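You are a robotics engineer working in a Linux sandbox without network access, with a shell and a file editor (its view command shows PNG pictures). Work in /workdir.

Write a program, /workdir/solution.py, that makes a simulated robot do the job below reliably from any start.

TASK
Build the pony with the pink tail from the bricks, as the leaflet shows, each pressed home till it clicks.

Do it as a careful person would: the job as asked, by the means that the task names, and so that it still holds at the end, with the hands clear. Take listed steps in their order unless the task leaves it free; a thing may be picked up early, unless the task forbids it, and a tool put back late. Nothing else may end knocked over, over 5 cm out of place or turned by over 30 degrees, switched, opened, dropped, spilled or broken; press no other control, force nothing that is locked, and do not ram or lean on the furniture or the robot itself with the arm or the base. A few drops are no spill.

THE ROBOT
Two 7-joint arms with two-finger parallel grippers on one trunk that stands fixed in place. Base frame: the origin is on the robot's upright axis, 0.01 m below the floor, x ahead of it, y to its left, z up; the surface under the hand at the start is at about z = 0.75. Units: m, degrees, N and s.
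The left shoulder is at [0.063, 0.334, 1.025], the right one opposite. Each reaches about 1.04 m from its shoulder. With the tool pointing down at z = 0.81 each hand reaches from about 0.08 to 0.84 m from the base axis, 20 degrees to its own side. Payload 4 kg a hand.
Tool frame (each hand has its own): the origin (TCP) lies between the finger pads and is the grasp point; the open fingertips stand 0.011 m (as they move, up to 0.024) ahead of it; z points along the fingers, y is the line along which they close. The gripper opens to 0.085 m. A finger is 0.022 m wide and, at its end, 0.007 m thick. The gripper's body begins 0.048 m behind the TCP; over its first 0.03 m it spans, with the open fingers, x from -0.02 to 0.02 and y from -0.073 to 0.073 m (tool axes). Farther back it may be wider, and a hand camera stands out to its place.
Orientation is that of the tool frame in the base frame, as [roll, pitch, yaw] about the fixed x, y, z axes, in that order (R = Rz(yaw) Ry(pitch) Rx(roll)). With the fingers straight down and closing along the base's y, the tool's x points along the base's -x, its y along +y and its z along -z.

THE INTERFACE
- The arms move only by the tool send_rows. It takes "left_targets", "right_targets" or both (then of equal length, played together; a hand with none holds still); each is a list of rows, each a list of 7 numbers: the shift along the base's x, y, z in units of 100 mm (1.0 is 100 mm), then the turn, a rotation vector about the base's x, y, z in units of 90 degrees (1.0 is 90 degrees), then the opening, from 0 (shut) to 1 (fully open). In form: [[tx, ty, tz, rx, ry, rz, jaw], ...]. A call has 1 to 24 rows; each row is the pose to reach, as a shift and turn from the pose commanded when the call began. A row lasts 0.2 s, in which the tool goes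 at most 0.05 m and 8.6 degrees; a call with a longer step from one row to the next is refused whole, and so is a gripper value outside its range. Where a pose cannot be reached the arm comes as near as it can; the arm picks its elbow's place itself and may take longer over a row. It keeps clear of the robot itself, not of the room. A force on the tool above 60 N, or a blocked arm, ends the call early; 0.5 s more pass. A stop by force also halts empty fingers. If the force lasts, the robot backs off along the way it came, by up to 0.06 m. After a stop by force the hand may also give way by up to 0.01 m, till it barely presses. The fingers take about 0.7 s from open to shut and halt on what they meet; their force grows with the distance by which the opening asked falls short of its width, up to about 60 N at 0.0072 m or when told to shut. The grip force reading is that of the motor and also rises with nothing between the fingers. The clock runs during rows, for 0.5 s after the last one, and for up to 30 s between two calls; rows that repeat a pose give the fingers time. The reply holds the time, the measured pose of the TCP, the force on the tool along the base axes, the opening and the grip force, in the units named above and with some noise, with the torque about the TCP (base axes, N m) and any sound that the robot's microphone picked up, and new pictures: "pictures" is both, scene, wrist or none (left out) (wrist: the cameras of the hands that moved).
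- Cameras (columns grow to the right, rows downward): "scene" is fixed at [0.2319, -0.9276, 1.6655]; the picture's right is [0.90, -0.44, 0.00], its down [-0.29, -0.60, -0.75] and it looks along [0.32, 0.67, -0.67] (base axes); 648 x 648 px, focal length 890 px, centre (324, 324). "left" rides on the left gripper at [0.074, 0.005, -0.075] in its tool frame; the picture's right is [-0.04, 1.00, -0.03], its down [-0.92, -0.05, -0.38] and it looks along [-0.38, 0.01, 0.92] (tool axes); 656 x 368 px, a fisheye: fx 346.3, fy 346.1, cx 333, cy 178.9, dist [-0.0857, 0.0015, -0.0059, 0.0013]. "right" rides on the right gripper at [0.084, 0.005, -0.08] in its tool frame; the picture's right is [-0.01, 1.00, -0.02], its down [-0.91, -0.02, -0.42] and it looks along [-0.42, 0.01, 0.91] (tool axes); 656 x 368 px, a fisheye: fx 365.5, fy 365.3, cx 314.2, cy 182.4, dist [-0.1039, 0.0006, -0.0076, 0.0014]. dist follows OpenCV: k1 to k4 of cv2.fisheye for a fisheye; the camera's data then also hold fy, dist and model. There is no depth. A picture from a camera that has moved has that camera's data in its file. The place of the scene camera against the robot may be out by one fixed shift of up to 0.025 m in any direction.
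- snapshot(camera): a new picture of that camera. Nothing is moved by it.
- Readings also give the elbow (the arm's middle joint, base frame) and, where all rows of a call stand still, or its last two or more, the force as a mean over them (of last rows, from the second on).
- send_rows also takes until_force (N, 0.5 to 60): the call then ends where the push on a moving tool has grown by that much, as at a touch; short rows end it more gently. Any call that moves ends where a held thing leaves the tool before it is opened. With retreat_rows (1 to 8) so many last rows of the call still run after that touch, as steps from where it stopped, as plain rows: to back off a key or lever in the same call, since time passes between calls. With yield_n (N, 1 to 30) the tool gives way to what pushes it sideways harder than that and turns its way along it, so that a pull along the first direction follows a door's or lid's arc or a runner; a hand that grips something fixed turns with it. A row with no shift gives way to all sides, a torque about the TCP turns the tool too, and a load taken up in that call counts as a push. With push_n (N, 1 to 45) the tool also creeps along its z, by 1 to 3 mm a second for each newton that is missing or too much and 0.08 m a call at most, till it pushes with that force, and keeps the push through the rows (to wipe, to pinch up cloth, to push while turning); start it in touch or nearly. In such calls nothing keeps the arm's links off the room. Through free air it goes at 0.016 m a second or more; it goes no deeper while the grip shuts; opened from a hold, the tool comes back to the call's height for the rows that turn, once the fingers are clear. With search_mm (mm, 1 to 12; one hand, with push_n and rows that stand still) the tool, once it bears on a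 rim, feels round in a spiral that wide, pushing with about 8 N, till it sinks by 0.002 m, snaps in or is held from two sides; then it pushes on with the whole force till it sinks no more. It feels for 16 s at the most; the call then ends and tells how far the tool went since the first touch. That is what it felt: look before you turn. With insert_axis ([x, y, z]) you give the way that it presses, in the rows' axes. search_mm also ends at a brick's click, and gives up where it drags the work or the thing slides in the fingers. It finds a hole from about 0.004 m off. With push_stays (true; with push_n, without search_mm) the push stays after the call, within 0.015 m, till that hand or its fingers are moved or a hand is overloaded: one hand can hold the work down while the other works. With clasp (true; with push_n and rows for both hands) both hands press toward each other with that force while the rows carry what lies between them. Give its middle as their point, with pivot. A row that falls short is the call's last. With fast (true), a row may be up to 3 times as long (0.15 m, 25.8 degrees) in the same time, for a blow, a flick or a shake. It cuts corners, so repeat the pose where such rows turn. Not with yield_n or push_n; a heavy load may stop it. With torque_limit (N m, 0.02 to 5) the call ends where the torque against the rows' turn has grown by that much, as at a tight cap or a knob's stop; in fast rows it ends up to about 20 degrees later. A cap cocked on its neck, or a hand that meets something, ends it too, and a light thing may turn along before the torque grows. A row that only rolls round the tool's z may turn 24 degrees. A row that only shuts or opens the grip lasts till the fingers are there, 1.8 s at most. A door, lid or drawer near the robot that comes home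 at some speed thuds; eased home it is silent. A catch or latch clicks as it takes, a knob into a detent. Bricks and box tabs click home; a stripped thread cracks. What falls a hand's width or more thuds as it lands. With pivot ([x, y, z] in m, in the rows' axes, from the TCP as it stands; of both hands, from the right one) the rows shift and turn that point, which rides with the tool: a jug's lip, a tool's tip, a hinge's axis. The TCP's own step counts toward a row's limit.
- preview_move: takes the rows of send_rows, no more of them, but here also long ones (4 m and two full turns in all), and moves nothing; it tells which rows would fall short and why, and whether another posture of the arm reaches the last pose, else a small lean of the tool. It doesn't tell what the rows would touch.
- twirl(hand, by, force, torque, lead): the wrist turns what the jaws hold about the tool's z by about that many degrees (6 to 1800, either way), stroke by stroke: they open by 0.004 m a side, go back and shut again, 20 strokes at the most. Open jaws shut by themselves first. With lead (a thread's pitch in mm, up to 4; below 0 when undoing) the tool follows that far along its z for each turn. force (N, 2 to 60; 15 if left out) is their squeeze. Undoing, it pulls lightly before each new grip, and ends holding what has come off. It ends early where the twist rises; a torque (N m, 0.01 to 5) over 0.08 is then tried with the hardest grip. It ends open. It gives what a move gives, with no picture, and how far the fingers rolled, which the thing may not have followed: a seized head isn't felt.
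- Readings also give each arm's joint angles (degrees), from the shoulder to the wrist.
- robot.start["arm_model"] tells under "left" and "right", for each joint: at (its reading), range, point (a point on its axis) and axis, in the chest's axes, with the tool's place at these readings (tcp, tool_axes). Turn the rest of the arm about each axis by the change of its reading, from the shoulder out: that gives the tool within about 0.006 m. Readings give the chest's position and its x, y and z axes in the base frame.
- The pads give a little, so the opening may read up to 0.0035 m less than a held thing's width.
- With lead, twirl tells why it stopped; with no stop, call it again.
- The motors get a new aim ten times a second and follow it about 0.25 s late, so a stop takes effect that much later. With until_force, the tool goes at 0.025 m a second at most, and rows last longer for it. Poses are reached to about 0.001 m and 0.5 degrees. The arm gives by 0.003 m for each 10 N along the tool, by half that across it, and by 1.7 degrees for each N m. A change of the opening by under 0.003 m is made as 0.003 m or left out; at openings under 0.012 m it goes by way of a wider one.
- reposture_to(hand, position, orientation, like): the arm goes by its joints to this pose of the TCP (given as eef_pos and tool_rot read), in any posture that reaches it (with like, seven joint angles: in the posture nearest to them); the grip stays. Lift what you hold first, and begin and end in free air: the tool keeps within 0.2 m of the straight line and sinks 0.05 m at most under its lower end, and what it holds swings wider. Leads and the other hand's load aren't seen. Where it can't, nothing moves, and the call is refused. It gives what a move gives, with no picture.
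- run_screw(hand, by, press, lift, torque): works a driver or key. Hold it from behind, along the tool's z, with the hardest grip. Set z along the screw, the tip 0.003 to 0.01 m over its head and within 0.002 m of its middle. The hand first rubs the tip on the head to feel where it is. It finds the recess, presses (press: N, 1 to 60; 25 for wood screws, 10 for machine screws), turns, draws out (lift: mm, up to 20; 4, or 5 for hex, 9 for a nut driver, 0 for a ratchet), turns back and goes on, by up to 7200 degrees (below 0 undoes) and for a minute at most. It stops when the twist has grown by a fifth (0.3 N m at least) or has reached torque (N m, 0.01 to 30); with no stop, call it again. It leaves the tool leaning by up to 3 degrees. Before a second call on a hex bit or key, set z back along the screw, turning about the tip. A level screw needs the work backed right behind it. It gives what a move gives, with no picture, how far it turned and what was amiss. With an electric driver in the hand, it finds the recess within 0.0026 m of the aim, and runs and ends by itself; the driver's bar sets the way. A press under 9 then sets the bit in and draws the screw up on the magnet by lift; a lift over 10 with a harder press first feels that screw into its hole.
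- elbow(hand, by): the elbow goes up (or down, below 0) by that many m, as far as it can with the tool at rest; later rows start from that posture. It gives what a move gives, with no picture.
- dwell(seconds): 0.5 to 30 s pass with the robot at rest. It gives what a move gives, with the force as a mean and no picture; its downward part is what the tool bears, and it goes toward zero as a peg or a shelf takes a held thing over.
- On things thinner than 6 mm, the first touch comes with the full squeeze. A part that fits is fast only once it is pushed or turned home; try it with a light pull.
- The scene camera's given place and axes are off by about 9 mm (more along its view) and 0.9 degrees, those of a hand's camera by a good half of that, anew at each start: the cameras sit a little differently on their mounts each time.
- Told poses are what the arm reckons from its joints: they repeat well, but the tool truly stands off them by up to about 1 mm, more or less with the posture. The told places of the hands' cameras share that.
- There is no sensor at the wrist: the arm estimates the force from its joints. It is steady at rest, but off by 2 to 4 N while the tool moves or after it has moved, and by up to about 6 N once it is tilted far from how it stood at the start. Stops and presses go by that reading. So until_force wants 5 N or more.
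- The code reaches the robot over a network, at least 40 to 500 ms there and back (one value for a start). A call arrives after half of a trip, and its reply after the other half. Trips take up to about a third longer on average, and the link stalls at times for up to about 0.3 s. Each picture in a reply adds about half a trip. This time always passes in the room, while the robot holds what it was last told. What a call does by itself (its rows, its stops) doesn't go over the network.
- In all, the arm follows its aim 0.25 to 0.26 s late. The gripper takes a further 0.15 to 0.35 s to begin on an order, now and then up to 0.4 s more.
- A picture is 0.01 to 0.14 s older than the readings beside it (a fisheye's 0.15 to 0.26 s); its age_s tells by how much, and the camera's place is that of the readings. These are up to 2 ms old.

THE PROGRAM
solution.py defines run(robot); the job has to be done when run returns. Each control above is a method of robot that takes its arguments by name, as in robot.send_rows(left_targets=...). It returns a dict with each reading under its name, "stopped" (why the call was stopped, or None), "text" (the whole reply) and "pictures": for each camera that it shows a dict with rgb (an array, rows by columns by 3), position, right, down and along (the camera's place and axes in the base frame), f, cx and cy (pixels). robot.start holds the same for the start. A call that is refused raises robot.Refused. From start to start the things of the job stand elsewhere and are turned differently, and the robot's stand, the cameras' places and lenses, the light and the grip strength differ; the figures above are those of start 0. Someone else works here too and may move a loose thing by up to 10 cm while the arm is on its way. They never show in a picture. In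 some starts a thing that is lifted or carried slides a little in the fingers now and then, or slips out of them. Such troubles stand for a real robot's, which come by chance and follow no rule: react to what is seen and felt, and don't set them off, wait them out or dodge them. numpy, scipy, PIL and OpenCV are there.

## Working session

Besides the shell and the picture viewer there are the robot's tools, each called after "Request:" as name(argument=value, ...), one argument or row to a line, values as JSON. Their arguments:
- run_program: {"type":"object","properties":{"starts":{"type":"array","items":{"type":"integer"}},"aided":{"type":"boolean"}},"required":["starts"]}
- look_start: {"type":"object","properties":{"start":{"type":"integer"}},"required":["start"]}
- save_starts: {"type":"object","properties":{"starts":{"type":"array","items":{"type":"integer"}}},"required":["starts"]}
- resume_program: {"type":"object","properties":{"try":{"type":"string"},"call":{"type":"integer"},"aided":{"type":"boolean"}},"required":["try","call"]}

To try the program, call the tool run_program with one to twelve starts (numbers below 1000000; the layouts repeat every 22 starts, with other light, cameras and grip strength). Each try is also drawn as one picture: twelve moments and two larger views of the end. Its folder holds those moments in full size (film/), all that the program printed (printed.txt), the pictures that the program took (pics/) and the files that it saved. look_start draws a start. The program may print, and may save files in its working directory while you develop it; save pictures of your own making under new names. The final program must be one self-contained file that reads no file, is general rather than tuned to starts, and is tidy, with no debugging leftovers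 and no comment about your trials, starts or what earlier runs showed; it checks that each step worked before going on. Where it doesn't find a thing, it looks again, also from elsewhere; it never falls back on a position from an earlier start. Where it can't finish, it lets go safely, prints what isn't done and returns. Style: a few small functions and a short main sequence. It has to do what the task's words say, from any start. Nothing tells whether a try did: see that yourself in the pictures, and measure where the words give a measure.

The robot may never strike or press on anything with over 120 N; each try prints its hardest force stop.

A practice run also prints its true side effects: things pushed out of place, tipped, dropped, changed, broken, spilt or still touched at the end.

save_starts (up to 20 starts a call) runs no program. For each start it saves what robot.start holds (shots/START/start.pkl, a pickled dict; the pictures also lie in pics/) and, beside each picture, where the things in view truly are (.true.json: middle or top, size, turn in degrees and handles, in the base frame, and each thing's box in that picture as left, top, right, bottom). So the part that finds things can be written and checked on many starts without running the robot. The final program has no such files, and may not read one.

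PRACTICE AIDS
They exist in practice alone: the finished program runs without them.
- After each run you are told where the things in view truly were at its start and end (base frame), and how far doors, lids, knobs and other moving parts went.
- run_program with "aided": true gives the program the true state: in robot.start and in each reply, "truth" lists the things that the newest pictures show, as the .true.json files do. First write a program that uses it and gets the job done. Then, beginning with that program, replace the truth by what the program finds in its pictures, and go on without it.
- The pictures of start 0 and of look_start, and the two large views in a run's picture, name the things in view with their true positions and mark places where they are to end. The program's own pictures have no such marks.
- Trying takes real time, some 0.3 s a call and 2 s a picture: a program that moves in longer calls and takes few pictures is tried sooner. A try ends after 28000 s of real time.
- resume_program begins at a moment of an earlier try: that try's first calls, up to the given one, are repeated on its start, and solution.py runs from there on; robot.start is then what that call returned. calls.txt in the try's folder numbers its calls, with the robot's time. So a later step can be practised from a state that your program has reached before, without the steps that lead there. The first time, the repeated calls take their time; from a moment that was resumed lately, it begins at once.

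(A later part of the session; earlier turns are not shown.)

```bash
cd /workdir && cat dev/p1.py
```

```text
"""Builds the brick pony on the green base plate, step by step as its leaflet shows.

Poses are 4 x 4 matrices in the robot's base frame. A piece's origin is the middle of its underside.
"""
from collections import Counter
from contextlib import suppress
from dataclasses import dataclass
from functools import lru_cache
from itertools import combinations, permutations, product

import cv2
import numpy as np
from numpy.linalg import inv, norm
from scipy.optimize import least_squares
from scipy.spatial.transform import Rotation

# ---------------------------------------------------------------- the kit

PITCH, BRICK, PLATE = 0.016, 0.0192, 0.0064
STUD_HEIGHT, STUD_RADIUS, DOT_RADIUS, TUBE_RADIUS = 0.0042, 0.0048, 0.0029, 0.0068
UP = np.array([0.0, 0.0, 1.0])


@dataclass(frozen=True)
class Shape:
    name: str
    cols: int
    rows: int
    height: float
    period: int  # degrees after which it looks the same again; 0 if it always does
    round: bool = False

    @property
    def half(self):
        return np.array([self.cols * PITCH - 0.0005, self.rows * PITCH - 0.0005, self.height]) / 2

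    @property
    def studs(self):
        cols = {"tile": [], "slope": [1]}.get(self.name, range(self.cols))
        return [np.array([i - (self.cols - 1) / 2, j - (self.rows - 1) / 2, 0]) * PITCH
                for i in cols for j in range(self.rows)]


BASE = Shape("base plate", 10, 6, PLATE, 180)
SQUARE = Shape("2x2 brick", 2, 2, BRICK, 90)
HEAD = Shape("2x3 brick", 3, 2, BRICK, 180)
BEAM = Shape("2x6 brick", 6, 2, BRICK, 180)
ROUND = Shape("round brick", 2, 2, BRICK, 90, round=True)
SLOPE = Shape("slope", 2, 2, BRICK, 360)
FLAT = Shape("plate", 2, 2, PLATE, 90)
TILE = Shape("tile", 2, 2, PLATE, 90)
PEG = Shape("1x1 round brick", 1, 1, BRICK, 0, round=True)

# Colour, shape, then the middle's column and row on the base and the level in plate heights.
# Columns run from tail to head, rows from the leaflet's lower side to its upper one.
PONY = [
    ("pink", ROUND, 1.5, 2.5, 0), ("purple", SQUARE, 3.5, 2.5, 0), ("purple", SQUARE, 7.5, 2.5, 0),
    ("pink", ROUND, 1.5, 2.5, 3), ("white", SQUARE, 3.5, 2.5, 3), ("white", SQUARE, 7.5, 2.5, 3),
    ("pink", SLOPE, 1.5, 2.5, 6), ("white", BEAM, 5.5, 2.5, 6),
    ("white", SLOPE, 3.5, 2.5, 9), ("teal", FLAT, 5.5, 2.5, 9), ("white", SQUARE, 7.5, 2.5, 9),
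    ("white", SQUARE, 7.5, 2.5, 12), ("yellow", TILE, 5.5, 2.5, 10),
    ("white", HEAD, 8, 2.5, 15),
    ("pink", SLOPE, 7.5, 2.5, 18),
]
# The two ears and the three flowers; which colour goes where is read from the leaflet.
PEG_PLACES = [(8, 3, 21), (8, 2, 21), (9, 5, 0), (5, 0, 0), (0, 0, 0)]
PEG_COLOURS = ("red", "red", "yellow", "yellow", "blue")
KIT = [part[:2] for part in PONY] + [(colour, PEG) for colour in PEG_COLOURS]


# ---------------------------------------------------------------- geometry

def pose(at=(0, 0, 0), yaw=0.0, pitch=0.0, roll=0.0):
    matrix = np.eye(4)
    matrix[:3, :3] = Rotation.from_euler("xyz", [roll, pitch, yaw], degrees=True).as_matrix()
    matrix[:3, 3] = at
    return matrix


def small_move(values):
    """The pose for a shift and a rotation vector."""
    matrix = pose(values[:3])
    matrix[:3, :3] = Rotation.from_rotvec(values[3:6]).as_matrix()
    return matrix


def shifted(matrix, by):
    return pose(by) @ matrix


def apply(matrix, points):
    return np.asarray(points) @ matrix[:3, :3].T + matrix[:3, 3]


def unit(vectors):
    return vectors / (norm(vectors, axis=-1, keepdims=True) + 1e-12)


def wrap(angle, period=360):
    return (angle + period / 2) % period - period / 2


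def yaw_of(matrix):
    return np.degrees(np.arctan2(matrix[1, 0], matrix[0, 0]))


def turn_between(start, end):
    return Rotation.from_matrix(end[:3, :3] @ start[:3, :3].T).as_rotvec(degrees=True)


def distance(a, b):
    return norm(a[:3, 3] - b[:3, 3])


def circle(count):
    angles = np.arange(count) * 2 * np.pi / count
    return np.column_stack([np.cos(angles), np.sin(angles), np.zeros(count)])


def lattice(low, high, step):
    """Points that fill a box, its corners among them."""
    return np.array(list(product(*(np.linspace(a, b, int((b - a) / step) + 2) for a, b in zip(low, high)))))


@lru_cache(maxsize=None)
def body_points(shape):
    """Points that stand for the shape when room is measured."""
    points = lattice(shape.half * [-1, -1, 0], shape.half * [1, 1, 2], 0.012)
    if shape.round:
        points = np.vstack([circle(12) * shape.half[0] + z * UP for z in np.linspace(0, shape.height, 3)])
    if shape is SLOPE:
        points[:, 2] = np.minimum(points[:, 2], BRICK + points[:, 0] * (BRICK - PLATE) / PITCH)
    return np.vstack([points, *(stud + (shape.height + STUD_HEIGHT) * UP for stud in shape.studs)])


def rests(shape):
    """The turns with which the shape can lie on a table: upright, upside down, and on its sides."""
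    sides = [pose(pitch=90) @ pose(yaw=side) for side in range(0, shape.period or 1, 30 if shape.round else 90)]
    return [pose(), pose(pitch=-141 if shape is SLOPE else 180), *sides]


@dataclass(eq=False)
class Piece:
    colour: str
    shape: Shape
    place: np.ndarray

    def __str__(self):
        return f"{self.colour} {self.shape.name}"

    def at(self, place):
        return Piece(self.colour, self.shape, place)

    @property
    def kind(self):
        return self.colour, self.shape

    @property
    def middle(self):
        return apply(self.place, self.shape.half[2] * UP)

    @property
    def points(self):
        return apply(self.place, body_points(self.shape))

    @property
    def foot(self):
        """The point under its middle that is level with its lowest one."""
        return np.array([*self.middle[:2], self.points[:, 2].min()])

    def set_on(self, spot, turn=0):
        return self.at(pose(spot, turn) @ shifted(self.place, -self.foot))

    def gap(self, points):
        """How far the points are from the box round the piece's body."""
        local = apply(inv(self.place), points) - self.shape.half[2] * UP
        return norm(np.maximum(np.abs(local) - self.shape.half, 0), axis=-1)


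# ---------------------------------------------------------------- edge models of the pieces

CREASE, RIM, HOLE = range(3)  # a sharp edge, a round side's outline, the edge of a dark hollow


def line_edge(a, b, normal, other, kind=CREASE):
    """Samples of an edge: place, tangent, the normals of both faces, kind and length."""
    length = norm(b - a)
    count = max(1, round(length / 0.002))
    return [[*(a + (b - a) * (i + 0.5) / count), *unit(b - a), *normal, *other, kind, length / count]
            for i in range(count)]


def circle_edge(centre, radius, normal, kind=CREASE):
    """Likewise for a circle; with a negative radius, the hollow lies outside it."""
    count = max(12, round(abs(radius) / 0.00032))
    return [[*(centre + radius * out), *np.cross(normal, out), *normal, *(normal if kind == HOLE else out),
             kind, 2 * np.pi * abs(radius) / count] for out in circle(count)]


def cylinder_edges(foot, radius, height):
    samples = circle_edge(foot + height * UP, radius, UP)
    ring = circle(72 if radius > STUD_RADIUS else 24)
    for i in range(0, len(ring), 2):
        start = foot + radius * ring[i]
        samples += line_edge(start, start + height * UP, ring[i - 1], ring[i + 1], RIM)
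    return samples


def block_edges(shape):
    (x, y, _), top = shape.half, shape.height
    left = [(0, top), (-x, PLATE)] if shape is SLOPE else [(-x, top)]
    corners = np.array([(u, 0, z) for u, z in [(-x, 0), (x, 0), (x, top), *left]])
    side = np.array([0.0, 1.0, 0.0])
    normals = unit(np.cross(side, np.roll(corners, -1, axis=0) - corners))
    samples = []
    for i, corner in enumerate(corners):
        samples += line_edge(corner - y * side, corner + y * side, normals[i - 1], normals[i])
        for out in (side, -side):
            samples += line_edge(corners[i - 1] + y * out, corner + y * out, normals[i - 1], out)
    return samples


def underside_edges(shape):
    rings = list(product((np.arange(1, shape.cols) - shape.cols / 2) * PITCH, (STUD_RADIUS, -TUBE_RADIUS)))
    if shape.round:
        rings = [(0, shape.half[0] - 0.0027)]
    return sum((circle_edge([x, 0, 0], radius, -UP, HOLE) for x, radius in rings), [])


@lru_cache(maxsize=None)
def edge_model(shape):
    if shape.round:
        radius = shape.half[0]
        samples = cylinder_edges(0 * UP, radius, shape.height) + circle_edge(0 * UP, radius, -UP)
    else:
        samples = block_edges(shape)
    for stud in shape.studs:
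        foot = stud + shape.height * UP
        samples += circle_edge(foot + STUD_HEIGHT * UP, DOT_RADIUS, UP, HOLE)
        samples += cylinder_edges(foot, STUD_RADIUS, STUD_HEIGHT)
    return np.array(samples + underside_edges(shape))


def visible_edges(shape, place, eye):
    """Points, tangents, lengths, and masks for holes and for stud sides, of the edges seen from eye."""
    model = edge_model(shape)
    sight = unit(apply(inv(place), eye) - model[:, :3])
    hole, stud = model[:, 12] == HOLE, model[:, 2] > shape.height + 1e-6
    first, second = (np.sum(sight * model[:, i:i + 3], axis=1) > 0.35 * hole for i in (6, 9))
    seen = np.where(model[:, 12] == RIM, first ^ second, first | second) & (~stud | (sight[:, 2] > -0.2))
    lengths = model[:, 13] * norm(np.cross(sight, model[:, 3:6]), axis=1) * np.where(stud & (sight[:, 2] < 0.5), 0.4, 1)
    parts = apply(place, model[:, :3]), model[:, 3:6] @ place[:3, :3].T, lengths, hole, stud & ~hole
    return [part[seen] for part in parts]


# ---------------------------------------------------------------- seeing

class View:
    """A hand camera's picture; mount corrects the camera's told place."""

    def __init__(self, picture, mount, bodies=()):
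        self.rgb = picture["rgb"]
        self.log = cv2.GaussianBlur(np.log(self.rgb.astype(np.float32) + 12), (0, 0), 0.6)
        self.focal = np.array([picture["f"], picture["fy"]])
        self.centre = np.array([picture["cx"], picture["cy"]])
        self.lens = [*picture["dist"][::-1], 1]
        self.told = np.eye(4)
        self.told[:3] = np.column_stack([picture[key] for key in ("right", "down", "along", "position")])
        self.pose = self.told @ mount
        self.hide(bodies)

    def hide(self, bodies):
        """From now on, leaves out the lens's dark corners and what these sets of points cover."""
        self.clear = np.zeros(self.rgb.shape[:2], np.uint8)
        cv2.circle(self.clear, self.centre.astype(int), int(0.46 * self.rgb.shape[1]), 1, -1)
        for points in filter(len, bodies):
            cv2.fillConvexPoly(self.clear, cv2.convexHull(self.project(points).astype(np.int32)), 0)
        self.clear = cv2.erode(self.clear, np.ones((7, 7)), borderValue=0)

    @property
    def eye(self):
        return self.pose[:3, 3]

    def project(self, points):
        local = (points - self.eye) @ self.pose[:3, :3]
        radius = np.hypot(local[..., 0], local[..., 1]) + 1e-12
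        angle = np.minimum(np.arctan2(radius, local[..., 2]), 1.3)
        scale = angle * np.polyval(self.lens, angle ** 2) / radius
        return local[..., :2] * scale[..., None] * self.focal + self.centre

    def rays(self, pixels):
        flat = (np.asarray(pixels) - self.centre) / self.focal
        angles = np.linspace(0, 1.3, 300)
        angle = np.interp(norm(flat, axis=-1), angles * np.polyval(self.lens, angles ** 2), angles)
        local = np.concatenate([unit(flat) * np.sin(angle)[..., None], np.cos(angle)[..., None]], axis=-1)
        return local @ self.pose[:3, :3].T

    def on_level(self, pixels, z):
        rays = self.rays(pixels)
        return self.eye + rays * ((z - self.eye[2]) / np.minimum(rays[..., 2:], -0.01))

    def shows(self, points):
        pixels = np.clip(self.project(points).astype(int), 0, np.array(self.clear.shape[::-1]) - 1)
        return self.clear[pixels[..., 1], pixels[..., 0]] > 0

    def sample(self, grid):
        """The picture's log colours at a two-dimensional array of points."""
        pixels = self.project(grid).astype(np.float32)
        return cv2.remap(self.log, pixels, None, cv2.INTER_CUBIC, borderMode=cv2.BORDER_REPLICATE)

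    def pixel_size(self, point):
        return norm(point - self.eye) / self.focal[0]


GAMMA = 1.5
FAINT = 0.03  # change of log brightness per pixel below which an edge hardly counts


def level_grid(centre, count, step):
    offsets = (np.arange(count) - (count - 1) / 2) * step
    return centre + np.dstack([*np.meshgrid(offsets, offsets), np.zeros((count, count))])


def search(view, shape, guesses, reach):
    """The guesses, each shifted along the table by up to reach to where it fits best, the likeliest first."""
    cell = 0.001
    centre = apply(guesses[0], shape.half[2] * UP)
    size, slack = int((norm(shape.half) + 0.016) / cell), int(reach / cell)
    grid = level_grid(centre, 2 * (2 * (size + slack) + 1), cell / 2)
    dy, dx = np.gradient(view.sample(grid), cell / 2 / view.pixel_size(centre), axis=(0, 1))
    xx, yy, xy = (np.mean(a * b, axis=2) for a, b in ((dx, dx), (dy, dy), (dx, dy)))
    power = xx + yy + FAINT ** 2
    field = np.dstack([(xx - yy) / power, 2 * xy / power, np.full_like(xx, -0.1)]) * view.shows(grid)[..., None]
    field = cv2.resize(cv2.GaussianBlur(field.astype(np.float32), (0, 0), 1), None, fx=0.5, fy=0.5)
    results = []
    for guess in guesses:
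        points, tangents, lengths, _, _ = visible_edges(shape, guess, view.eye)
        sight = points - view.eye
        flat = view.eye + sight * (centre[2] - view.eye[2]) / sight[:, 2:]
        x, y = np.clip(np.round((flat - centre)[:, :2] / cell).astype(int), -size, size).T + size
        nx, ny = unit(np.cross(sight, tangents)[:, :2]).T
        template = np.zeros((2 * size + 1, 2 * size + 1, 3), np.float32)
        np.add.at(template, (y, x), np.column_stack([nx * nx - ny * ny, 2 * nx * ny, nx ** 0]) * lengths[:, None])
        _, best, _, (x, y) = cv2.minMaxLoc(cv2.matchTemplate(field, template, cv2.TM_CCORR))
        results.append((best, shifted(guess, [(x - slack) * cell, (y - slack) * cell, 0])))
    return [place for _, place in sorted(results, key=lambda result: -result[0])]


def edge_offsets(view, points, across, holes, reach):
    """How far from each point, along across, the picture has its edge, and how clear that is."""
    steps = np.linspace(-reach, reach, 18)
    step = steps[1] - steps[0]
    light = np.exp(GAMMA * view.sample(points[:, None] + across[:, None] * steps[:, None]))
    slope = np.diff(light, axis=1) / light.mean(axis=(1, 2), keepdims=True) * view.pixel_size(points[0]) / step / GAMMA
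    strength = np.sqrt(np.mean(np.where(holes[:, None, None], np.maximum(slope, 0), slope) ** 2, axis=2))
    inner = strength[:, 1:-1]
    peaks = inner * ((inner > strength[:, :-2]) & (inner >= strength[:, 2:]))
    best, each = np.argmax(peaks * np.exp(-np.linspace(-0.8, 0.8, 15) ** 2), axis=1), np.arange(len(points))
    before, at, after = (strength[each, best + i] for i in range(3))
    fraction = 0.5 * (after - before) / np.maximum(2 * at - before - after, 1e-6)
    clarity = peaks[each, best] ** 2
    return (best - 7 + np.clip(fraction, -1, 1)) * step, clarity / (clarity + FAINT ** 2)


ON_TABLE = (0.01, 0.01, 0.0002, 1e-5, 1e-5, 0.2)  # how far a pose may be off: shifts (m), then turns (rad)
ON_ANY_LEVEL = (0.01, 0.01, 0.01, 1e-5, 1e-5, 0.2)
ASKEW = (0.01, 0.01, 0.0002, 0.03, 0.03, 0.2)
SWAYING = (0.003, 0.003, 0.0002, 1e-5, 1e-5, 0.003)
ANYHOW = (0.01, 0.01, 0.01, 0.1, 0.1, 0.2)


def refine(view, shape, place, play=ON_TABLE, heading=0.0):
    """Pulls the shape's edges onto those of the picture; play is given in axes turned to the heading."""
    axes = np.kron(np.eye(2), pose(yaw=heading)[:3, :3])
    moved, stiffness = np.zeros(6), axes @ np.diag(np.array(play) ** -2.0) @ axes.T
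    pixel = view.pixel_size(place[:3, 3])
    for reach, noise in zip((2.2, 2.2, 1.8, 1.5, 1.2, 1.2), (0.8, 0.5, 0.3, 0.2, 0.15, 0.15)):
        reach, noise = max(reach / 1000, 2 * pixel), max(noise / 1000, 0.4 * pixel)
        points, tangents, _, holes, stud_sides = visible_edges(shape, place, view.eye)
        across = unit(np.cross(points - view.eye, tangents))
        offsets, clarity = edge_offsets(view, points, across, holes, reach)
        clarity *= view.shows(points) * np.where(stud_sides, 0.1, 1)
        pivot = apply(place, shape.half[2] * UP)
        effect = np.hstack([across, np.cross(points - pivot, across)])
        move = np.zeros(6)
        for _ in range(4):
            weighted = effect.T * clarity / (noise ** 2 + (effect @ move - offsets) ** 2) / 10
            move = np.linalg.solve(weighted @ effect + stiffness, weighted @ offsets - stiffness @ moved)
        moved += move
        place = pose(pivot) @ small_move(move) @ pose(-pivot) @ place
    return place


def support(view, shape, place):
    """How well the picture shows the shape's edges there; 1 at most."""
    points, tangents, lengths, _, _ = visible_edges(shape, place, view.eye)
    across = unit(np.cross(points - view.eye, tangents))
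    along = unit(np.cross(points - view.eye, across))
    probes = np.stack([across, -across, along, -along], axis=1) * view.pixel_size(place[:3, 3]) / 2
    values = view.sample(points[:, None] + probes)
    over, beside = (np.mean((values[:, i] - values[:, i + 1]) ** 2, axis=1) for i in (0, 2))
    votes = (over - beside) / (over + beside + FAINT ** 2)
    lengths = lengths * view.shows(points)
    return votes @ lengths / (lengths.sum() + 0.005)


def fit(view, shape, guesses, reach, play=ON_TABLE):
    places = [refine(view, shape, place, play) for place in search(view, shape, guesses, reach)[:3]]
    return max(places, key=lambda place: support(view, shape, place))


TINTS = {"white": (-0.1, 0.03), "pink": (0.32, 0.25), "purple": (0.15, 0.65), "teal": (-1.0, 0.07),
         "yellow": (0.2, -1.0), "red": (0.75, 0.0), "blue": (-0.55, 0.65), "green": (-0.7, -0.45)}


def tint(log_rgb):
    """Colour without brightness: log of red and of blue over green."""
    return log_rgb[..., ::2] - log_rgb[..., 1:2]


def colour_doubts(tints):
    """For each colour, how much farther the tints are from it than from the nearest one."""
    gaps = {name: norm(tints - value, axis=-1) for name, value in TINTS.items()}
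    return {name: gap - np.min(list(gaps.values()), axis=0) for name, gap in gaps.items()}


def is_green(log_rgb):
    return np.all(tint(log_rgb) < [-0.27, -0.08], axis=-1)


def outlines(mask, least):
    found = cv2.findContours(mask.astype(np.uint8), cv2.RETR_EXTERNAL, cv2.CHAIN_APPROX_NONE)[0]
    return sorted((c[:, 0] for c in found if cv2.contourArea(c) >= least), key=cv2.contourArea, reverse=True)


# ---------------------------------------------------------------- finding the base plate

def base_guesses(view, table):
    """Rough poses for green patches, or pairs of them, of the base plate's size; table is its foot's rough height."""
    patches = outlines(is_green(cv2.GaussianBlur(view.log, (0, 0), 1)), 1500)[:3]
    for outline in patches + [np.vstack(pair) for pair in combinations(patches, 2)]:
        rim = view.on_level(outline, table + PLATE)
        (x, y), sides, yaw = cv2.minAreaRect(rim[:, :2].astype(np.float32))
        scale = 2 * BASE.half[:2].sum() / sum(sides)
        if 0.75 < scale < 1.25:
            middle = view.eye + scale * ([x, y, table + PLATE] - view.eye) - PLATE * UP
            yield pose(middle, yaw + 90 * (sides[0] < sides[1]))


def fit_base(view, guess, play):
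    """The base plate's pose near the guess, or None where its studs or its outline don't bear it out."""
    guesses = [guess @ pose(yaw=turn) for turn in np.linspace(-4.5, 4.5, 7)]
    place = refine(view, BASE, fit(view, BASE, guesses, 0.007, np.minimum(play, ON_ANY_LEVEL)), play)
    grid = level_grid(PLATE * UP, 28, PITCH / 2)
    green, seen = is_green(view.sample(apply(place, grid))), view.shows(apply(place, grid))
    wrong = [np.sum(seen & (green != np.all(np.abs(grid[..., :2] - slip) < BASE.half[:2], axis=2)))
             for slip in [(0, 0), *circle(4)[:, :2] * PITCH]]
    return place if wrong[0] < min(wrong[1:]) + 5 and support(view, BASE, place) > 0.35 else None


def solve_mount(sightings):
    """From pairs of told camera pose and seen base pose: mount correction, base pose, worst misfit (m)."""
    def misfits(values):
        mount, base = small_move(values), pose(values[6:9], values[9])
        seen = [told @ mount @ inv(told) @ place for told, place in sightings]
        return np.array([[*(place - base)[:3, 3], *turn_between(base, place) * 0.0015] for place in seen])

    def residuals(values):
        return np.concatenate([misfits(values).ravel() / 0.0002, values[:3] / 0.005, values[3:6] / 0.008])

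    last = sightings[-1][1]
    values = least_squares(residuals, [0] * 6 + [*last[:3, 3], yaw_of(last)], x_scale="jac", loss="soft_l1").x
    return small_move(values), pose(values[6:9], values[9]), np.abs(misfits(values)).max()


# ---------------------------------------------------------------- finding the loose pieces

SPOT_HEIGHT = 0.012  # over the surface, of the places at which pieces are looked for
UPRIGHT, FALLEN, PERCHED, LEANING = range(4)  # the poses that a search takes in, the commonest first


def likeness(view, piece):
    """Support for the piece by its edges, less the doubt about its colour."""
    rings = apply(piece.place, piece.shape.half[2] * UP + circle(16) * piece.shape.half[1] * [[[0.3]], [[0.55]]])
    doubts = colour_doubts(np.median(tint(view.sample(rings)), axis=(0, 1)))
    return support(view, piece.shape, piece.place) - doubts[piece.colour]


def merit(view, piece):
    """Like likeness, but favours the piece that explains more edges."""
    return (likeness(view, piece) - 0.35) * visible_edges(piece.shape, piece.place, view.eye)[2].sum()


def busy_spots(view, table):
    """Places just over the table round which the picture has edges in all directions."""
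    grid = level_grid(np.array([*view.eye[:2], table + SPOT_HEIGHT]), 440, 0.001)
    dy, dx = np.gradient(view.sample(grid), axis=(0, 1))
    xx, yy, xy = (np.mean(a * b, axis=2) for a, b in ((dx, dx), (dy, dy), (dx, dy)))
    weight = view.shows(grid) / (xx + yy + 0.08 ** 2)
    xx, yy, xy = (cv2.GaussianBlur(part * weight, (0, 0), 11) for part in (xx, yy, xy))
    busy = xx + yy - np.hypot(xx - yy, 2 * xy)
    return grid[(busy == cv2.dilate(busy, np.ones((15, 15)))) & (busy > 0.03)]


def spots_on_table(views, known):
    """Pairs of a view and a busy spot in it, clear of the known pieces; the first of these is the base plate."""
    return [(view, spot) for view in views for spot in busy_spots(view, known[0].foot[2])
            if spot[0] > 0.42 and abs(spot[1]) < 0.55 and all(piece.gap(spot) > 0.006 for piece in known)]


def spots_by_pieces(views, known, colour):
    """Likewise for the places on and beside the known pieces that have the colour in all views that show them."""
    grids = [(piece, level_grid(np.array([*piece.middle[:2], floor + SPOT_HEIGHT]), 27, 0.008))
             for piece in known for floor in (known[0].foot[2], piece.points[:, 2].max() - 0.001)]
    spots = np.vstack([grid[piece.gap(grid) < 0.02] for piece, grid in grids])
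    shown, wrong = [], 0
    for view in views:
        sights = spots + unit(view.eye - spots) * np.arange(0, 0.15, 0.005)[:, None, None]
        shown.append(view.shows(spots) & np.all([piece.gap(sights) > 0.003 for piece in known], axis=(0, 1)))
        wrong |= shown[-1] & (colour_doubts(tint(view.sample(spots[None] - 0.006 * UP)[0]))[colour] > 0.15)
    return [(view, spot) for view, mask in zip(views, shown) for spot in spots[mask & (wrong == 0)]]


def nearest_pairs(pairs):
    """Keeps, for each spot, the two views that have it most squarely below them."""
    chosen = []
    for view, spot in sorted(pairs, key=lambda pair: norm(pair[0].eye - pair[1])):
        if view.shows(spot + circle(8) * 0.025).all() and sum(norm(spot - other) < 0.02 for _, other in chosen) < 2:
            chosen.append((view, spot))
    return chosen


def fit_at(view, piece, foot, play=ON_TABLE):
    """The best fit near the foot for a piece that lies on the same face as this one."""
    shape = piece.shape
    yaws = range(0, (shape.period or 1) if abs(piece.place[2, 2]) > 0.9 else 360, 6 if shape is BEAM else 15)
    return piece.at(fit(view, shape, [piece.set_on(foot, yaw).place for yaw in yaws], max(shape.half[0], 0.012), play))


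def coloured_spot(view, spot, colour):
    """The spot if it has the colour, else the middle of a patch of that colour close by, or None."""
    ring, grid = spot + circle(8)[None] * 0.005, level_grid(spot, 9, 0.004)
    near, around = (colour_doubts(tint(view.sample(points - 0.004 * UP)))[colour] for points in (ring, grid))
    if np.median(near) < 0.2:
        return spot
    return grid[around < 0.1].mean(axis=0) if np.sum(around < 0.1) >= 5 else None


def candidates(pairs, colour, shape, effort):
    """Pairs of a view and a piece of that kind that it may show, for pairs of a view and a spot."""
    turns = {UPRIGHT: [pose()], LEANING: [pose(pitch=tilt) for tilt in (30, 60, 120, 150)]}.get(effort, rests(shape))
    play = ASKEW if effort > FALLEN else ON_TABLE
    pairs = [(view, coloured_spot(view, spot, colour)) for view, spot in pairs]
    return [(view, fit_at(view, Piece(colour, shape, turn), spot - SPOT_HEIGHT * UP, play))
            for (view, spot), turn in product(pairs, turns) if spot is not None]


def witnesses(views, piece):
    """The three near views that bear the piece out best, each with the piece as fitted to it."""
    showing = [view for view in views if view.shows(piece.points).all()]
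    near = sorted(showing, key=lambda view: norm(view.eye - piece.middle))[:5]
    pairs = [(view, piece.at(refine(view, piece.shape, piece.place))) for view in near]
    pairs = [(view, seen if distance(seen.place, piece.place) < 0.004 else piece) for view, seen in pairs]
    return sorted(pairs, key=lambda pair: -likeness(*pair))[:3]


def overlap(piece, other):
    return any(b.gap(0.4 * a.middle + 0.6 * a.points).min() == 0 for a, b in permutations([piece, other]))


def find_pieces(views, wanted, known, effort):
    """Those of the wanted kinds of pieces on which several pictures agree, clear of the known pieces."""
    rated, apart = [], spots_on_table(views, known)
    for colour, shape in dict.fromkeys(wanted):
        pairs = nearest_pairs(apart) + nearest_pairs(spots_by_pieces(views, known, colour) if effort > FALLEN else [])
        for view, piece in candidates(pairs, colour, shape, effort):
            if likeness(view, piece) > 0.4 and not any(overlap(piece, other) for other in known):
                best = witnesses(views, piece)
                if len(best) > 1 and np.mean([likeness(*pair) for pair in best]) > 0.43:
                    rated.append((np.mean([merit(*pair) for pair in best]), piece))
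    found, wanted = [], list(wanted)
    for _, piece in sorted(rated, key=lambda entry: -entry[0]):
        if piece.kind in wanted and not any(overlap(piece, other) for other in found):
            found.append(piece)
            wanted.remove(piece.kind)
    return found


# ---------------------------------------------------------------- reading the leaflet

PANEL_HEIGHTS = np.array([[0.021], [0.021], [0.068], [0.068]])  # of the corners of its picture from above


def corner_rays(view, outline):
    """Rays to the corners of the four-sided figure round an outline, from the lower left one anticlockwise."""
    local = view.rays(outline) @ view.pose[:3, :3]
    hull = cv2.convexHull((1000 * local[:, :2] / local[:, 2:]).astype(np.float32))
    corners = cv2.approxPolyN(hull, 4).reshape(-1, 2) / 1000
    right, down = (corners - corners.mean(axis=0)).T
    return np.insert(corners[np.argsort(np.arctan2(-down, right))], 2, 1, axis=1) @ view.pose[:3, :3].T


def panels(view, table):
    """The leaflet's picture from above, if it shows: its size in pixels, its corners, its colours stud by stud."""
    for outline in outlines(is_green(view.log) | (norm(tint(view.log) - TINTS["white"], axis=2) > 0.4), 1200):
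        rays = corner_rays(view, outline)
        weights = np.linalg.lstsq(np.column_stack([-rays[0], rays[1], rays[3]]), rays[2])[0]
        origin, right, top = rays[[0, 1, 3]] * weights[:, None]
        across, up = np.meshgrid((np.arange(50) + 0.5) / 50, (np.arange(30) + 0.5) / 30)
        flat = view.sample(view.eye + origin + across[..., None] * (right - origin) + up[..., None] * (top - origin))
        cells = tint(cv2.blur(flat, (3, 3))[2::5, 2::5])
        doubts = colour_doubts(cells - cells[2:4, 3:5].mean(axis=(0, 1)) + TINTS["white"])
        pony = [doubts["pink"][2:4, 1:3], doubts["yellow"][2:4, 5:7], doubts["green"][[1, 4]]]
        if max(part.mean() for part in pony) < 0.1:
            corners = view.eye + rays * (table + PANEL_HEIGHTS - view.eye[2]) / rays[:, 2:]
            yield cv2.contourArea(outline), corners, doubts


def peg_colours(found):
    """The colours for PEG_PLACES that fit the sightings of the picture from above best."""
    def doubt(colours):
        return sum(size * doubts[colour][row, col]
                   for size, _, doubts in found for colour, (col, row, _) in zip(colours, PEG_PLACES))
    return min(permutations(PEG_COLOURS), key=doubt)


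def leaflet_points(corners):
    """Points on the leaflet, which stands like a tent, from the corners of the picture at its lower right."""
    along = corners[1] + corners[2] - corners[0] - corners[3]
    foot = pose(corners[1] - PANEL_HEIGHTS[1] * UP, np.degrees(np.arctan2(along[1], along[0]))) @ pose([0, -0.012, 0])
    sheet = lattice([-0.41, 0, 0], [0.015, 0.3, 0], 0.015)[::2]
    back = sheet[(sheet[:, 0] < -0.4) | (sheet[:, 0] > 0.01)]
    return np.vstack([apply(foot @ pose(roll=60), sheet), apply(foot @ pose([0, 0.2, 0], roll=100), back)])
```

```bash
cd /workdir && cat dev/p2.py; cat dev/dbg.py; ls runs | tail -15
```

```text
# ---------------------------------------------------------------- the hands

FULL_OPENING = 0.085
REACH, EASY_REACH = 0.725, 0.71  # from shoulder to wrist, with the elbow still a little bent
HAND_LENGTH, PAD = 0.309, 0.011  # wrist to TCP, and half a finger's width
LEANS = (-10, 0, 10, 18, 26, 34, 42, 50, 58)
TIPPING_LEANS = (-30, 60)
EASY_POSTURE = [-15, 10, 0, 110, 0, 38, 0]


class Trouble(Exception):
    """A step didn't work out."""


def tool(at, heading, tilt):
    """The hand pointing down, then tilted to point toward the heading, with its camera on top."""
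    return pose(at, heading, -tilt, 180)


def tilt_of(hand):
    return np.degrees(np.arctan2(hand[2, 0], -hand[2, 2]))


def fingertip(opening):
    return np.sqrt(0.0571 ** 2 - (opening / 2 - 0.0049) ** 2) - 0.0328


@lru_cache
def hand_boxes(opening):
    """Lower and upper corners of boxes round the hand's +y half, the finger's parts first."""
    inner, tip = opening / 2 + 0.002, fingertip(opening)
    return np.array([
        [(-PAD, inner, tip - 0.018), (PAD, inner + 0.009, tip)],
        [(-0.013, inner, tip - 0.036), (0.013, inner + 0.02, tip - 0.018)],
        [(-0.021, inner, -0.048), (0.021, inner + 0.034, tip - 0.036)],
        [(-0.021, 0, -0.078), (0.021, 0.068, -0.03)],
        [(-0.04, 0, -0.11), (0.04, 0.068, -0.075)],
        [(-0.065, 0, -0.125), (0.04, 0.027, -0.083)],
        [(0.04, 0, -0.125), (0.106, 0.02, -0.075)],
        [(0.04, 0, -0.178), (0.087, 0.048, -0.135)],
        [(-0.046, 0, -0.36), (0.046, 0.046, -0.11)]])


def room(hand, opening, points):
    """The least distance between the hand and the points."""
    local = apply(inv(hand), points)
    local[:, 1] = np.abs(local[:, 1])
    local = local[np.all((local > [-0.1, -1, -0.4]) & (local < [0.14, 0.11, 0.06]), axis=1), None]
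    low, high = np.moveaxis(hand_boxes(opening), 1, 0)
    return norm(np.maximum(np.maximum(low - local, local - high), 0), axis=2).min(initial=0.035)


class Arm:
    def __init__(self, robot, name):
        self.robot, self.name = robot, name
        self.side = 1 if name == "left" else -1
        self.shoulder = np.array([0.063, 0.334 * self.side, 1.025])
        self.home = tool([0.5, 0.45 * self.side, 1.0], 0, 22)
        self.mount = np.eye(4)
        self.opening = FULL_OPENING
        self.held = None  # the piece in the fingers, with its pose in the tool frame
        self.clicks = 0  # heard during its moves, less the pops of joints that came apart
        self.snags = []  # poses that it failed to get to
        self.read(robot.start)
        self.aim = self.pose

    def read(self, reply):
        self.pose = pose(reply[f"{self.name}_eef_pos"], *reply[f"{self.name}_tool_rot"][::-1])
        self.width = reply[f"{self.name}_grip_width"]
        self.load = reply[f"{self.name}_contact_force"][2]
        heard = reply.get("heard") or ""
        self.clicks += heard.count("click") - heard.count("pop")
        return reply

    def heading(self, hand):
        """Where the hand is turned to, within the range that the wrist can wind through."""
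        return wrap(np.degrees(np.arctan2(hand[0, 1], -hand[1, 1])) + 45 * self.side) - 45 * self.side

    def to_wrist(self, hand):
        return apply(hand, -HAND_LENGTH * UP) - self.shoulder

    def strain(self, hand):
        """A cost for bringing the hand there; infinite out of the arm's reach."""
        wrist = self.to_wrist(hand)
        twist = self.side * (self.heading(hand) - np.degrees(np.arctan2(wrist[1], wrist[0])))
        outward = hand[:2, 2] @ unit(wrist[:2])
        bent_back = outward < 1.6 * norm(wrist) - 1.45
        if not 0.3 < norm(wrist) < REACH or not -150 < twist < 115 or bent_back or self.side * hand[1, 3] < -0.3:
            return np.inf
        snags = sum(distance(hand, snag) < 0.02 and norm(turn_between(hand, snag)) < 20 for snag in self.snags)
        return (max(0, norm(wrist) - 0.64) / 0.04) ** 2 + (twist / 100) ** 4 + 30 * max(0, outward - 0.7) + 2 * snags

    def within_reach(self, hand, reach=EASY_REACH):
        wrist = self.to_wrist(hand)
        return shifted(hand, unit(wrist * [1, 1, 0]) * min(0, reach - norm(wrist)))

    def steps(self, start, end, step):
        """Poses from start to end, drawn in where the hand's turning would stretch the arm."""
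        shift, spin = (end - start)[:3, 3], self.heading(end) - self.heading(start)
        lean = turn_between(start, pose(yaw=-spin) @ end)
        count = int(max(norm(shift) / step, np.hypot(norm(lean), spin) / 7.5)) + 1
        reach = max(EASY_REACH, norm(self.to_wrist(start)), norm(self.to_wrist(end)))
        for part in np.arange(1, count + 1) / count:
            turned = small_move([0, 0, 0, *np.radians(lean) * part]) @ shifted(start, -start[:3, 3])
            yield self.within_reach(pose(start[:3, 3] + shift * part, spin * part) @ turned, reach)

    def path(self, goals, step):
        return [hand for start, end in zip([self.aim, *goals], goals) for hand in self.steps(start, end, step)]

    def send(self, hands, **options):
        rows = [[*(hand - self.aim)[:3, 3] * 10, *turn_between(self.aim, hand) / 90, self.opening / FULL_OPENING]
                for hand in hands]
        try:
            reply = self.read(self.robot.send_rows(**{f"{self.name}_targets": np.array(rows).tolist()}, **options))
        except self.robot.Refused as refusal:
            raise Trouble(f"a move was refused ({refusal})") from None
        self.aim = self.pose if reply["stopped"] else hands[-1]
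        if self.held and self.width < 0.004:
            lost, self.held = self.held, None
            raise Trouble(f"the {lost} slipped out of the fingers")
        return reply

    def move(self, *goals, step=0.035, **options):
        """Goes straight from goal to goal, and checks that the hand keeps up."""
        path = self.path(goals, step)
        for part in (path[first:first + 22] for first in range(0, len(path), 22)):
            stopped = self.send(part, **options)["stopped"]
            if stopped and "left the tool" in stopped and not self.held:
                return self.move(*goals, step=step, **options)
            if distance(self.pose, part[-1]) > 0.005 or norm(turn_between(self.pose, part[-1])) > 3:
                self.aim = self.pose
                self.snags.append(goals[-1])
                raise Trouble(f"the {self.name} hand didn't get to its goal")

    def set_opening(self, opening):
        self.opening = opening
        self.send([self.aim] * 3)

    def press(self, clicks, force, probe=np.inf):
        """Bears down till so many clicks or that force, then eases off; returns how far the hand sank.

        Only what gives is pressed harder than with the probe force. The arm yields mostly at its shoulder,
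        so the aim swings about the shoulder to keep the hand level.
        """
        start, top, sunk, enough = self.aim, self.pose[2, 3], 0, self.clicks + clicks
        out = (start[:3, 3] - self.shoulder) * [1, 1, 0]
        dip = small_move([0, 0, 0, *np.cross(UP, out) * 0.004 / (out @ out)])
        swing = pose(self.shoulder) @ dip @ pose(-self.shoulder)
        for _ in range(12):
            limit = min(force, probe * (1 + (sunk > 0.00015) + (sunk > 0.0007)))
            if self.clicks >= enough or self.load > limit or sunk > 0.006:
                break
            level = small_move([0, 0, 0, *np.radians(turn_between(self.pose, start)) @ self.aim[:3, :3] / 2])
            if self.send([swing @ self.aim @ level] * 2)["stopped"]:
                return sunk
            sunk = max(sunk, top - self.pose[2, 3])
        self.send(self.path([shifted(start, (self.pose - start)[:3, 3])], 0.004))
        return sunk

    def go_home(self):
        """Swings the arm, in free air, into its easy posture, if need be by way of a straight wrist."""
        angles = Rotation.from_matrix(self.home[:3, :3]).as_euler("xyz", degrees=True)
        for tilt in (45, 65, 22):
            try:
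                self.read(self.robot.reposture_to(hand=self.name, position=self.home[:3, 3].tolist(),
                                                  orientation=angles.tolist(), like=EASY_POSTURE))
                self.aim = self.home if distance(self.pose, self.home) < 0.003 else self.pose
                return
            except self.robot.Refused:
                self.move(tool(self.home[:3, 3] + [0.05, 0, 0.1], 0, tilt))

    def look(self, hidden=()):
        return View(self.send([self.aim] * 2, pictures="wrist")["pictures"][self.name], self.mount, hidden)

    def aimed_at(self, point, heading, tilt, away):
        """The hand's pose from which its camera has the point straight ahead, that far away."""
        return tool(point, heading, tilt) @ pose([0.38 * away - 0.08, 0, 0.078 - 0.925 * away])

    def bodies(self):
        """Sets of points for the fingers' parts and for what they hold."""
        parts = [lattice(*box, 1) * [1, sign, 1] for box in hand_boxes(self.width)[:3] for sign in (1, -1)]
        return [apply(self.pose, points) for points in parts + ([self.held.points] if self.held else [])]


# ---------------------------------------------------------------- choosing grips

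@dataclass
class Hold:
    """An arm's grip on a piece at some place."""
    cost: float
    arm: Arm
    kind: object
    piece: Piece
    grip: np.ndarray  # the tool's pose in the piece's frame
    width: float
    back: np.ndarray  # the way by which the hand comes and goes

    @property
    def hand(self):
        return self.piece.place @ self.grip

    @property
    def hover(self):
        return shifted(self.hand, self.back)


def upright_grip(shape, turn, lean):
    """The grip and its width, with the pads low on the piece but clear of studs below, and bearing on its middle."""
    width = 2 * shape.half[1 if turn % 180 == 0 else 0]
    clear, top = (0.0065 if shape.height == BRICK else 0.0008), shape.height
    if shape is SLOPE and turn % 180:
        clear, top = 0.0008, PLATE
    pad = apply(tool([0, 0, 0], 0, lean), lattice([-PAD, 0, -0.03], [PAD, 0, 0], 0.001))
    rise = clear - pad[:, 2].min()
    ahead = min(-pad[pad[:, 2] + rise < top, 0].mean(), PITCH - 0.0013 - pad[:, 0].max())
    return pose(yaw=turn) @ tool([ahead, 0, rise], 0, lean) @ pose(-fingertip(width) * UP), width


@lru_cache(maxsize=None)
def grips(shape, firm=False):
    """Kind, tool pose, width and cost of the grips on a shape; grips of one kind differ only by its symmetry."""
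    turns = range(0, 360, 15 if shape is PEG else 180 if shape is BEAM or (shape is SLOPE and firm) else 90)
    return [((turn % (shape.period or 1), lean), *upright_grip(shape, turn, lean),
             5 * (shape is SLOPE and turn % 180 > 0)) for turn in turns for lean in LEANS]


def touches(shape):
    """Like grips, for the shut fingers' lower edge on top of the piece."""
    top = shape.height * UP + (np.mean(shape.studs, axis=0) * 0.75 + STUD_HEIGHT * UP if shape.studs else 0)
    return [("touch", tool(top, turn, lean) @ pose([PAD * np.sign(lean), 0, -fingertip(0)]), 0, 0)
            for turn in range(0, 360, 90) for lean in LEANS]


def pinch(piece, floor, heading, lean):
    """The grip and its width for a piece that lies anyhow, with the fingertips just over the floor."""
    points = apply(pose(yaw=-heading), piece.points)
    (length, width, height), (x, y, _) = np.ptp(points, axis=0), (points.min(axis=0) + points.max(axis=0)) / 2
    ahead, _, rise = np.abs(tool([0, 0, 0], 0, lean)[:3, 0]) * PAD
    x += np.sign(lean) * (min(length / 2 + 0.002, 0.015) - ahead)
    tip = [x, y, floor + max(0.001, height / 2 - 0.016) + rise]
    return inv(piece.place) @ pose(yaw=heading) @ tool(tip, 0, lean) @ pose(-fingertip(PITCH) * UP), width


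def endwise(grip):
    """Whether a pad bears on the piece's hollow underside, where it wedges if it squeezes hard."""
    return abs(grip[2, 1]) > 0.75


def pinches(piece, floor):
    """Like grips, for pinches from all sides; the narrow ones cost least."""
    options = [pinch(piece, floor, heading, lean) for heading in range(0, 360, 15) for lean in LEANS]
    least = min(width for _, width in options)
    return [("pinch", grip, width, 15 + 300 * (width - least) + 10 * endwise(grip))
            for grip, width in options if width < 0.06]


def tipping_grips(piece, floor):
    """Like grips, for those from which the hand's swing to its other tipping lean turns the studs up most."""
    x, y, _ = min(piece.place[:3, :3].T, key=lambda axis: abs(axis[2]))
    headings, options = np.degrees(np.arctan2(y, x)) + [0, 90, 180, 270], []
    for heading, (lean, other) in product(headings, permutations(TIPPING_LEANS)):
        grip, width = pinch(piece, floor, heading, lean)
        if width < 0.06:
            options.append(((tool([0, 0, 0], 0, other) @ inv(grip))[2, 2], grip, width))
    best = max(option[0] for option in options)
    return [("tip", grip, width, 0) for upright, grip, width in options if upright > best - 0.4]


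def holds(arms, piece, choices, obstacles, spare=0.014, from_above=False):
    """The cheapest hold on the piece for each arm and kind of grip, with room to open the fingers by spare."""
    best = {}
    obstacles = obstacles[norm(obstacles - piece.middle, axis=1) < 0.35]
    for arm, (kind, grip, width, cost) in product(arms, choices):
        hand = piece.place @ grip
        back = 0.035 * UP if from_above else -0.065 * hand[:3, 2]
        way = [hand] + [shifted(hand, 0.01 * UP + part * back) for part in (0, 0.5, 1)]
        cost += max(map(arm.strain, way)) + ((tilt_of(hand) - 20) / 22) ** 2
        if cost < (best[arm, kind].cost if (arm, kind) in best else np.inf):
            least = min(room(spot, width + spare, obstacles) for spot in way)
            scrapes = room(hand, width - 0.004, obstacles) < 0.001
            cost += 0.01 / (least + 0.0001) + 10 * scrapes
            if least > 0.001 and ((arm, kind) not in best or cost < best[arm, kind].cost):
                best[arm, kind] = Hold(cost, arm, kind, piece, grip, width, 0.01 * UP + back)
    return best


def cheapest(options):
    return min(options, key=lambda hold: hold.cost, default=None)


def cheapest_move(starts, ends):
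    """Cost, first hold and last hold of the best move that keeps one grip throughout."""
    moves = [(starts[key].cost + ends[key].cost, starts[key], ends[key]) for key in starts if key in ends]
    return min(moves, key=lambda move: move[0], default=(np.inf, None, None))


# ---------------------------------------------------------------- DEV ONLY
import pickle, traceback, time
LOG = open('log.txt', 'w'); PICS = []; CALLS = []; LAST = {}
def log(*a): print(*a, file=LOG, flush=True)
def mm(v, n=1): return np.round(np.array(v) * 1000, n).tolist()
def eul(m): return np.round(Rotation.from_matrix(m[:3, :3]).as_euler('xyz', degrees=True), 1).tolist()
class Spy:
    def __init__(s, r): s.r = r; s.start = r.start; s.Refused = r.Refused; s.n = 0
    def __getattr__(s, name):
        def call(**kw):
            r = getattr(s.r, name)(**kw); s.n += 1; LAST['n'] = s.n
            h = kw.get('hand') or ('left' if 'left_targets' in kw else 'right')
            if h + '_eef_pos' not in r: return r
            o = {k: v for k, v in kw.items() if k in ('until_force', 'push_n', 'pictures')}
            log(f"   #{s.n} t{r['clock']} {name[:4]} {h[0]} {o} p{mm(r[h+'_eef_pos'])} F{r[h+'_contact_force']} w{r[h+'_grip_width']} j{[round(j) for j in r[h+'_joint angles']]} ez{r[h+'_elbow'][2]:.2f}", 'HEARD ' + r['heard'] if r.get('heard') else '', 'STOP ' + r['stopped'][:110] if r['stopped'] else {k: str(v)[:130] for k, v in r.items() if not k.startswith(('left', 'right', 'chest', 'stop')) and k not in ('text', 'pictures', 'truth', 'clock', 'heard')} or '')
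            CALLS.append((s.n, name, kw, {k: v for k, v in r.items() if k not in ('pictures', 'text', 'truth')}))
            for p in (r.get('pictures') or {}).values():
                PICS.append(dict({k: v for k, v in p.items() if k != 'rgb'}, n=s.n, hand=h, tcp=pose(r[h+'_eef_pos'], *r[h+'_tool_rot'][::-1]), width=r[h+'_grip_width'], truth=r.get('truth')))
            return r
        return call
def spy(name, before=None, after=None):
    f = globals()[name]
    def g(*a, **k):
        c = before(*a, **k) if before else None
        r = f(*a, **k)
        if after: after(r, c, *a, **k)
        return r
    globals()[name] = g
def note(*a): PICS[-1].setdefault('fits', []).append(a)
def hs(h): return f"{h.arm.name} {h.kind if isinstance(h.kind, str) else ''} az{h.arm.heading(h.hand):.0f} tilt{tilt_of(h.hand):.0f} reach{norm(h.arm.to_wrist(h.hand)):.3f} cost{h.cost:.1f} at{mm(h.piece.foot,0)} up{h.piece.place[2,2]:.2f}"
spy('plan', lambda *a: time.time(), lambda r, c, b, *a: log('NOPLAN') if not r[0] else log('PLAN', len(b.built), r[0].piece, '|', hs(r[0]), '->', hs(r[1]), 'REGRASP' if r[1].kind == 'down' else 'final', round(time.time() - c), 's'))
spy('solve_mount', after=lambda r, c, s: log('MOUNT', mm(r[0][:3, 3]), mm(r[1][:3, 3]), round(yaw_of(r[1]), 1), mm(r[2])))
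spy('peg_colours', after=lambda r, c, f: log('PEGS', ''.join(c[0] for c in r), len(f)))
spy('find_pieces', lambda *a: time.time(), lambda r, c, v, w, k, e: log('FIND effort', e, len(v), 'views', round(time.time() - c), 's', len(r), 'of', len(w), [f"{p} {mm(p.foot, 0)} {p.place[2, :3].round(1)} {[round(float(likeness(*q)), 2) for q in witnesses(v, p)]}" for p in r] if e else ''))
def _held(r, c, arm, view, *a):
    w = arm.held.at(arm.pose @ arm.held.place); note(w.shape.name, w.place, view.pose)
    log('  held', mm(arm.held.place[:3, 3]), 'change', mm((arm.held.place - c)[:3, 3]), np.round(turn_between(c, arm.held.place), 1), 'like %.2f' % likeness(view, w))
spy('see_held', lambda arm, *a: arm.held.place, _held)
def _base(r, c, view, guess, play):
    note(BASE.name, guess if r is None else r, view.pose)
    log('  base', 'NONE sup %.2f' % support(view, BASE, refine(view, BASE, guess)) if r is None else f"{mm(r[:3, 3])} {yaw_of(r):.2f} change {mm((r - guess)[:3, 3])} sup {support(view, BASE, r):.2f}", 'seen %.2f' % view.shows(apply(guess, body_points(BASE))).mean())
spy('fit_base', after=_base)
spy('seated_hand', after=lambda r, c, *a: log('  seat', *mm(r[:3, 3])))
spy('sway', after=lambda r, c, *a: r.any() and log('  sway', mm(r)))
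spy('put_finger_on', after=lambda r, c, b, p, **k: log('FINGER', p, hs(r)))
_press = Arm.press
def press(s, *f):
    log('  press'); r = _press(s, *f); log('  pressed'); return r
Arm.press = press
_look = Arm.look
def look(s, *a):
    v = _look(s, *a); PICS[-1]['mount'] = s.mount; return v
Arm.look = look
_init = Trouble.__init__
Trouble.__init__ = lambda s, *a: (log('TROUBLE', *a), _init(s, *a))[1]
_run = run
def run(robot):
    t = time.time()
    try: _run(Spy(robot))
    except BaseException: log('CRASH', traceback.format_exc())
    log('END', round(time.time() - t), 's', len(PICS), 'pics')
    pickle.dump((robot.start.get('arm_model'), CALLS), open('calls.pkl', 'wb'))
    pickle.dump(PICS, open('meta.pkl', 'wb'))
038_start154
038_start155
039_start152
040_start156
040_start157
040_start158
040_start159
040_start160
040_start161
040_start162
040_start163
040_start164
040_start165
040_start166
040_start167
```

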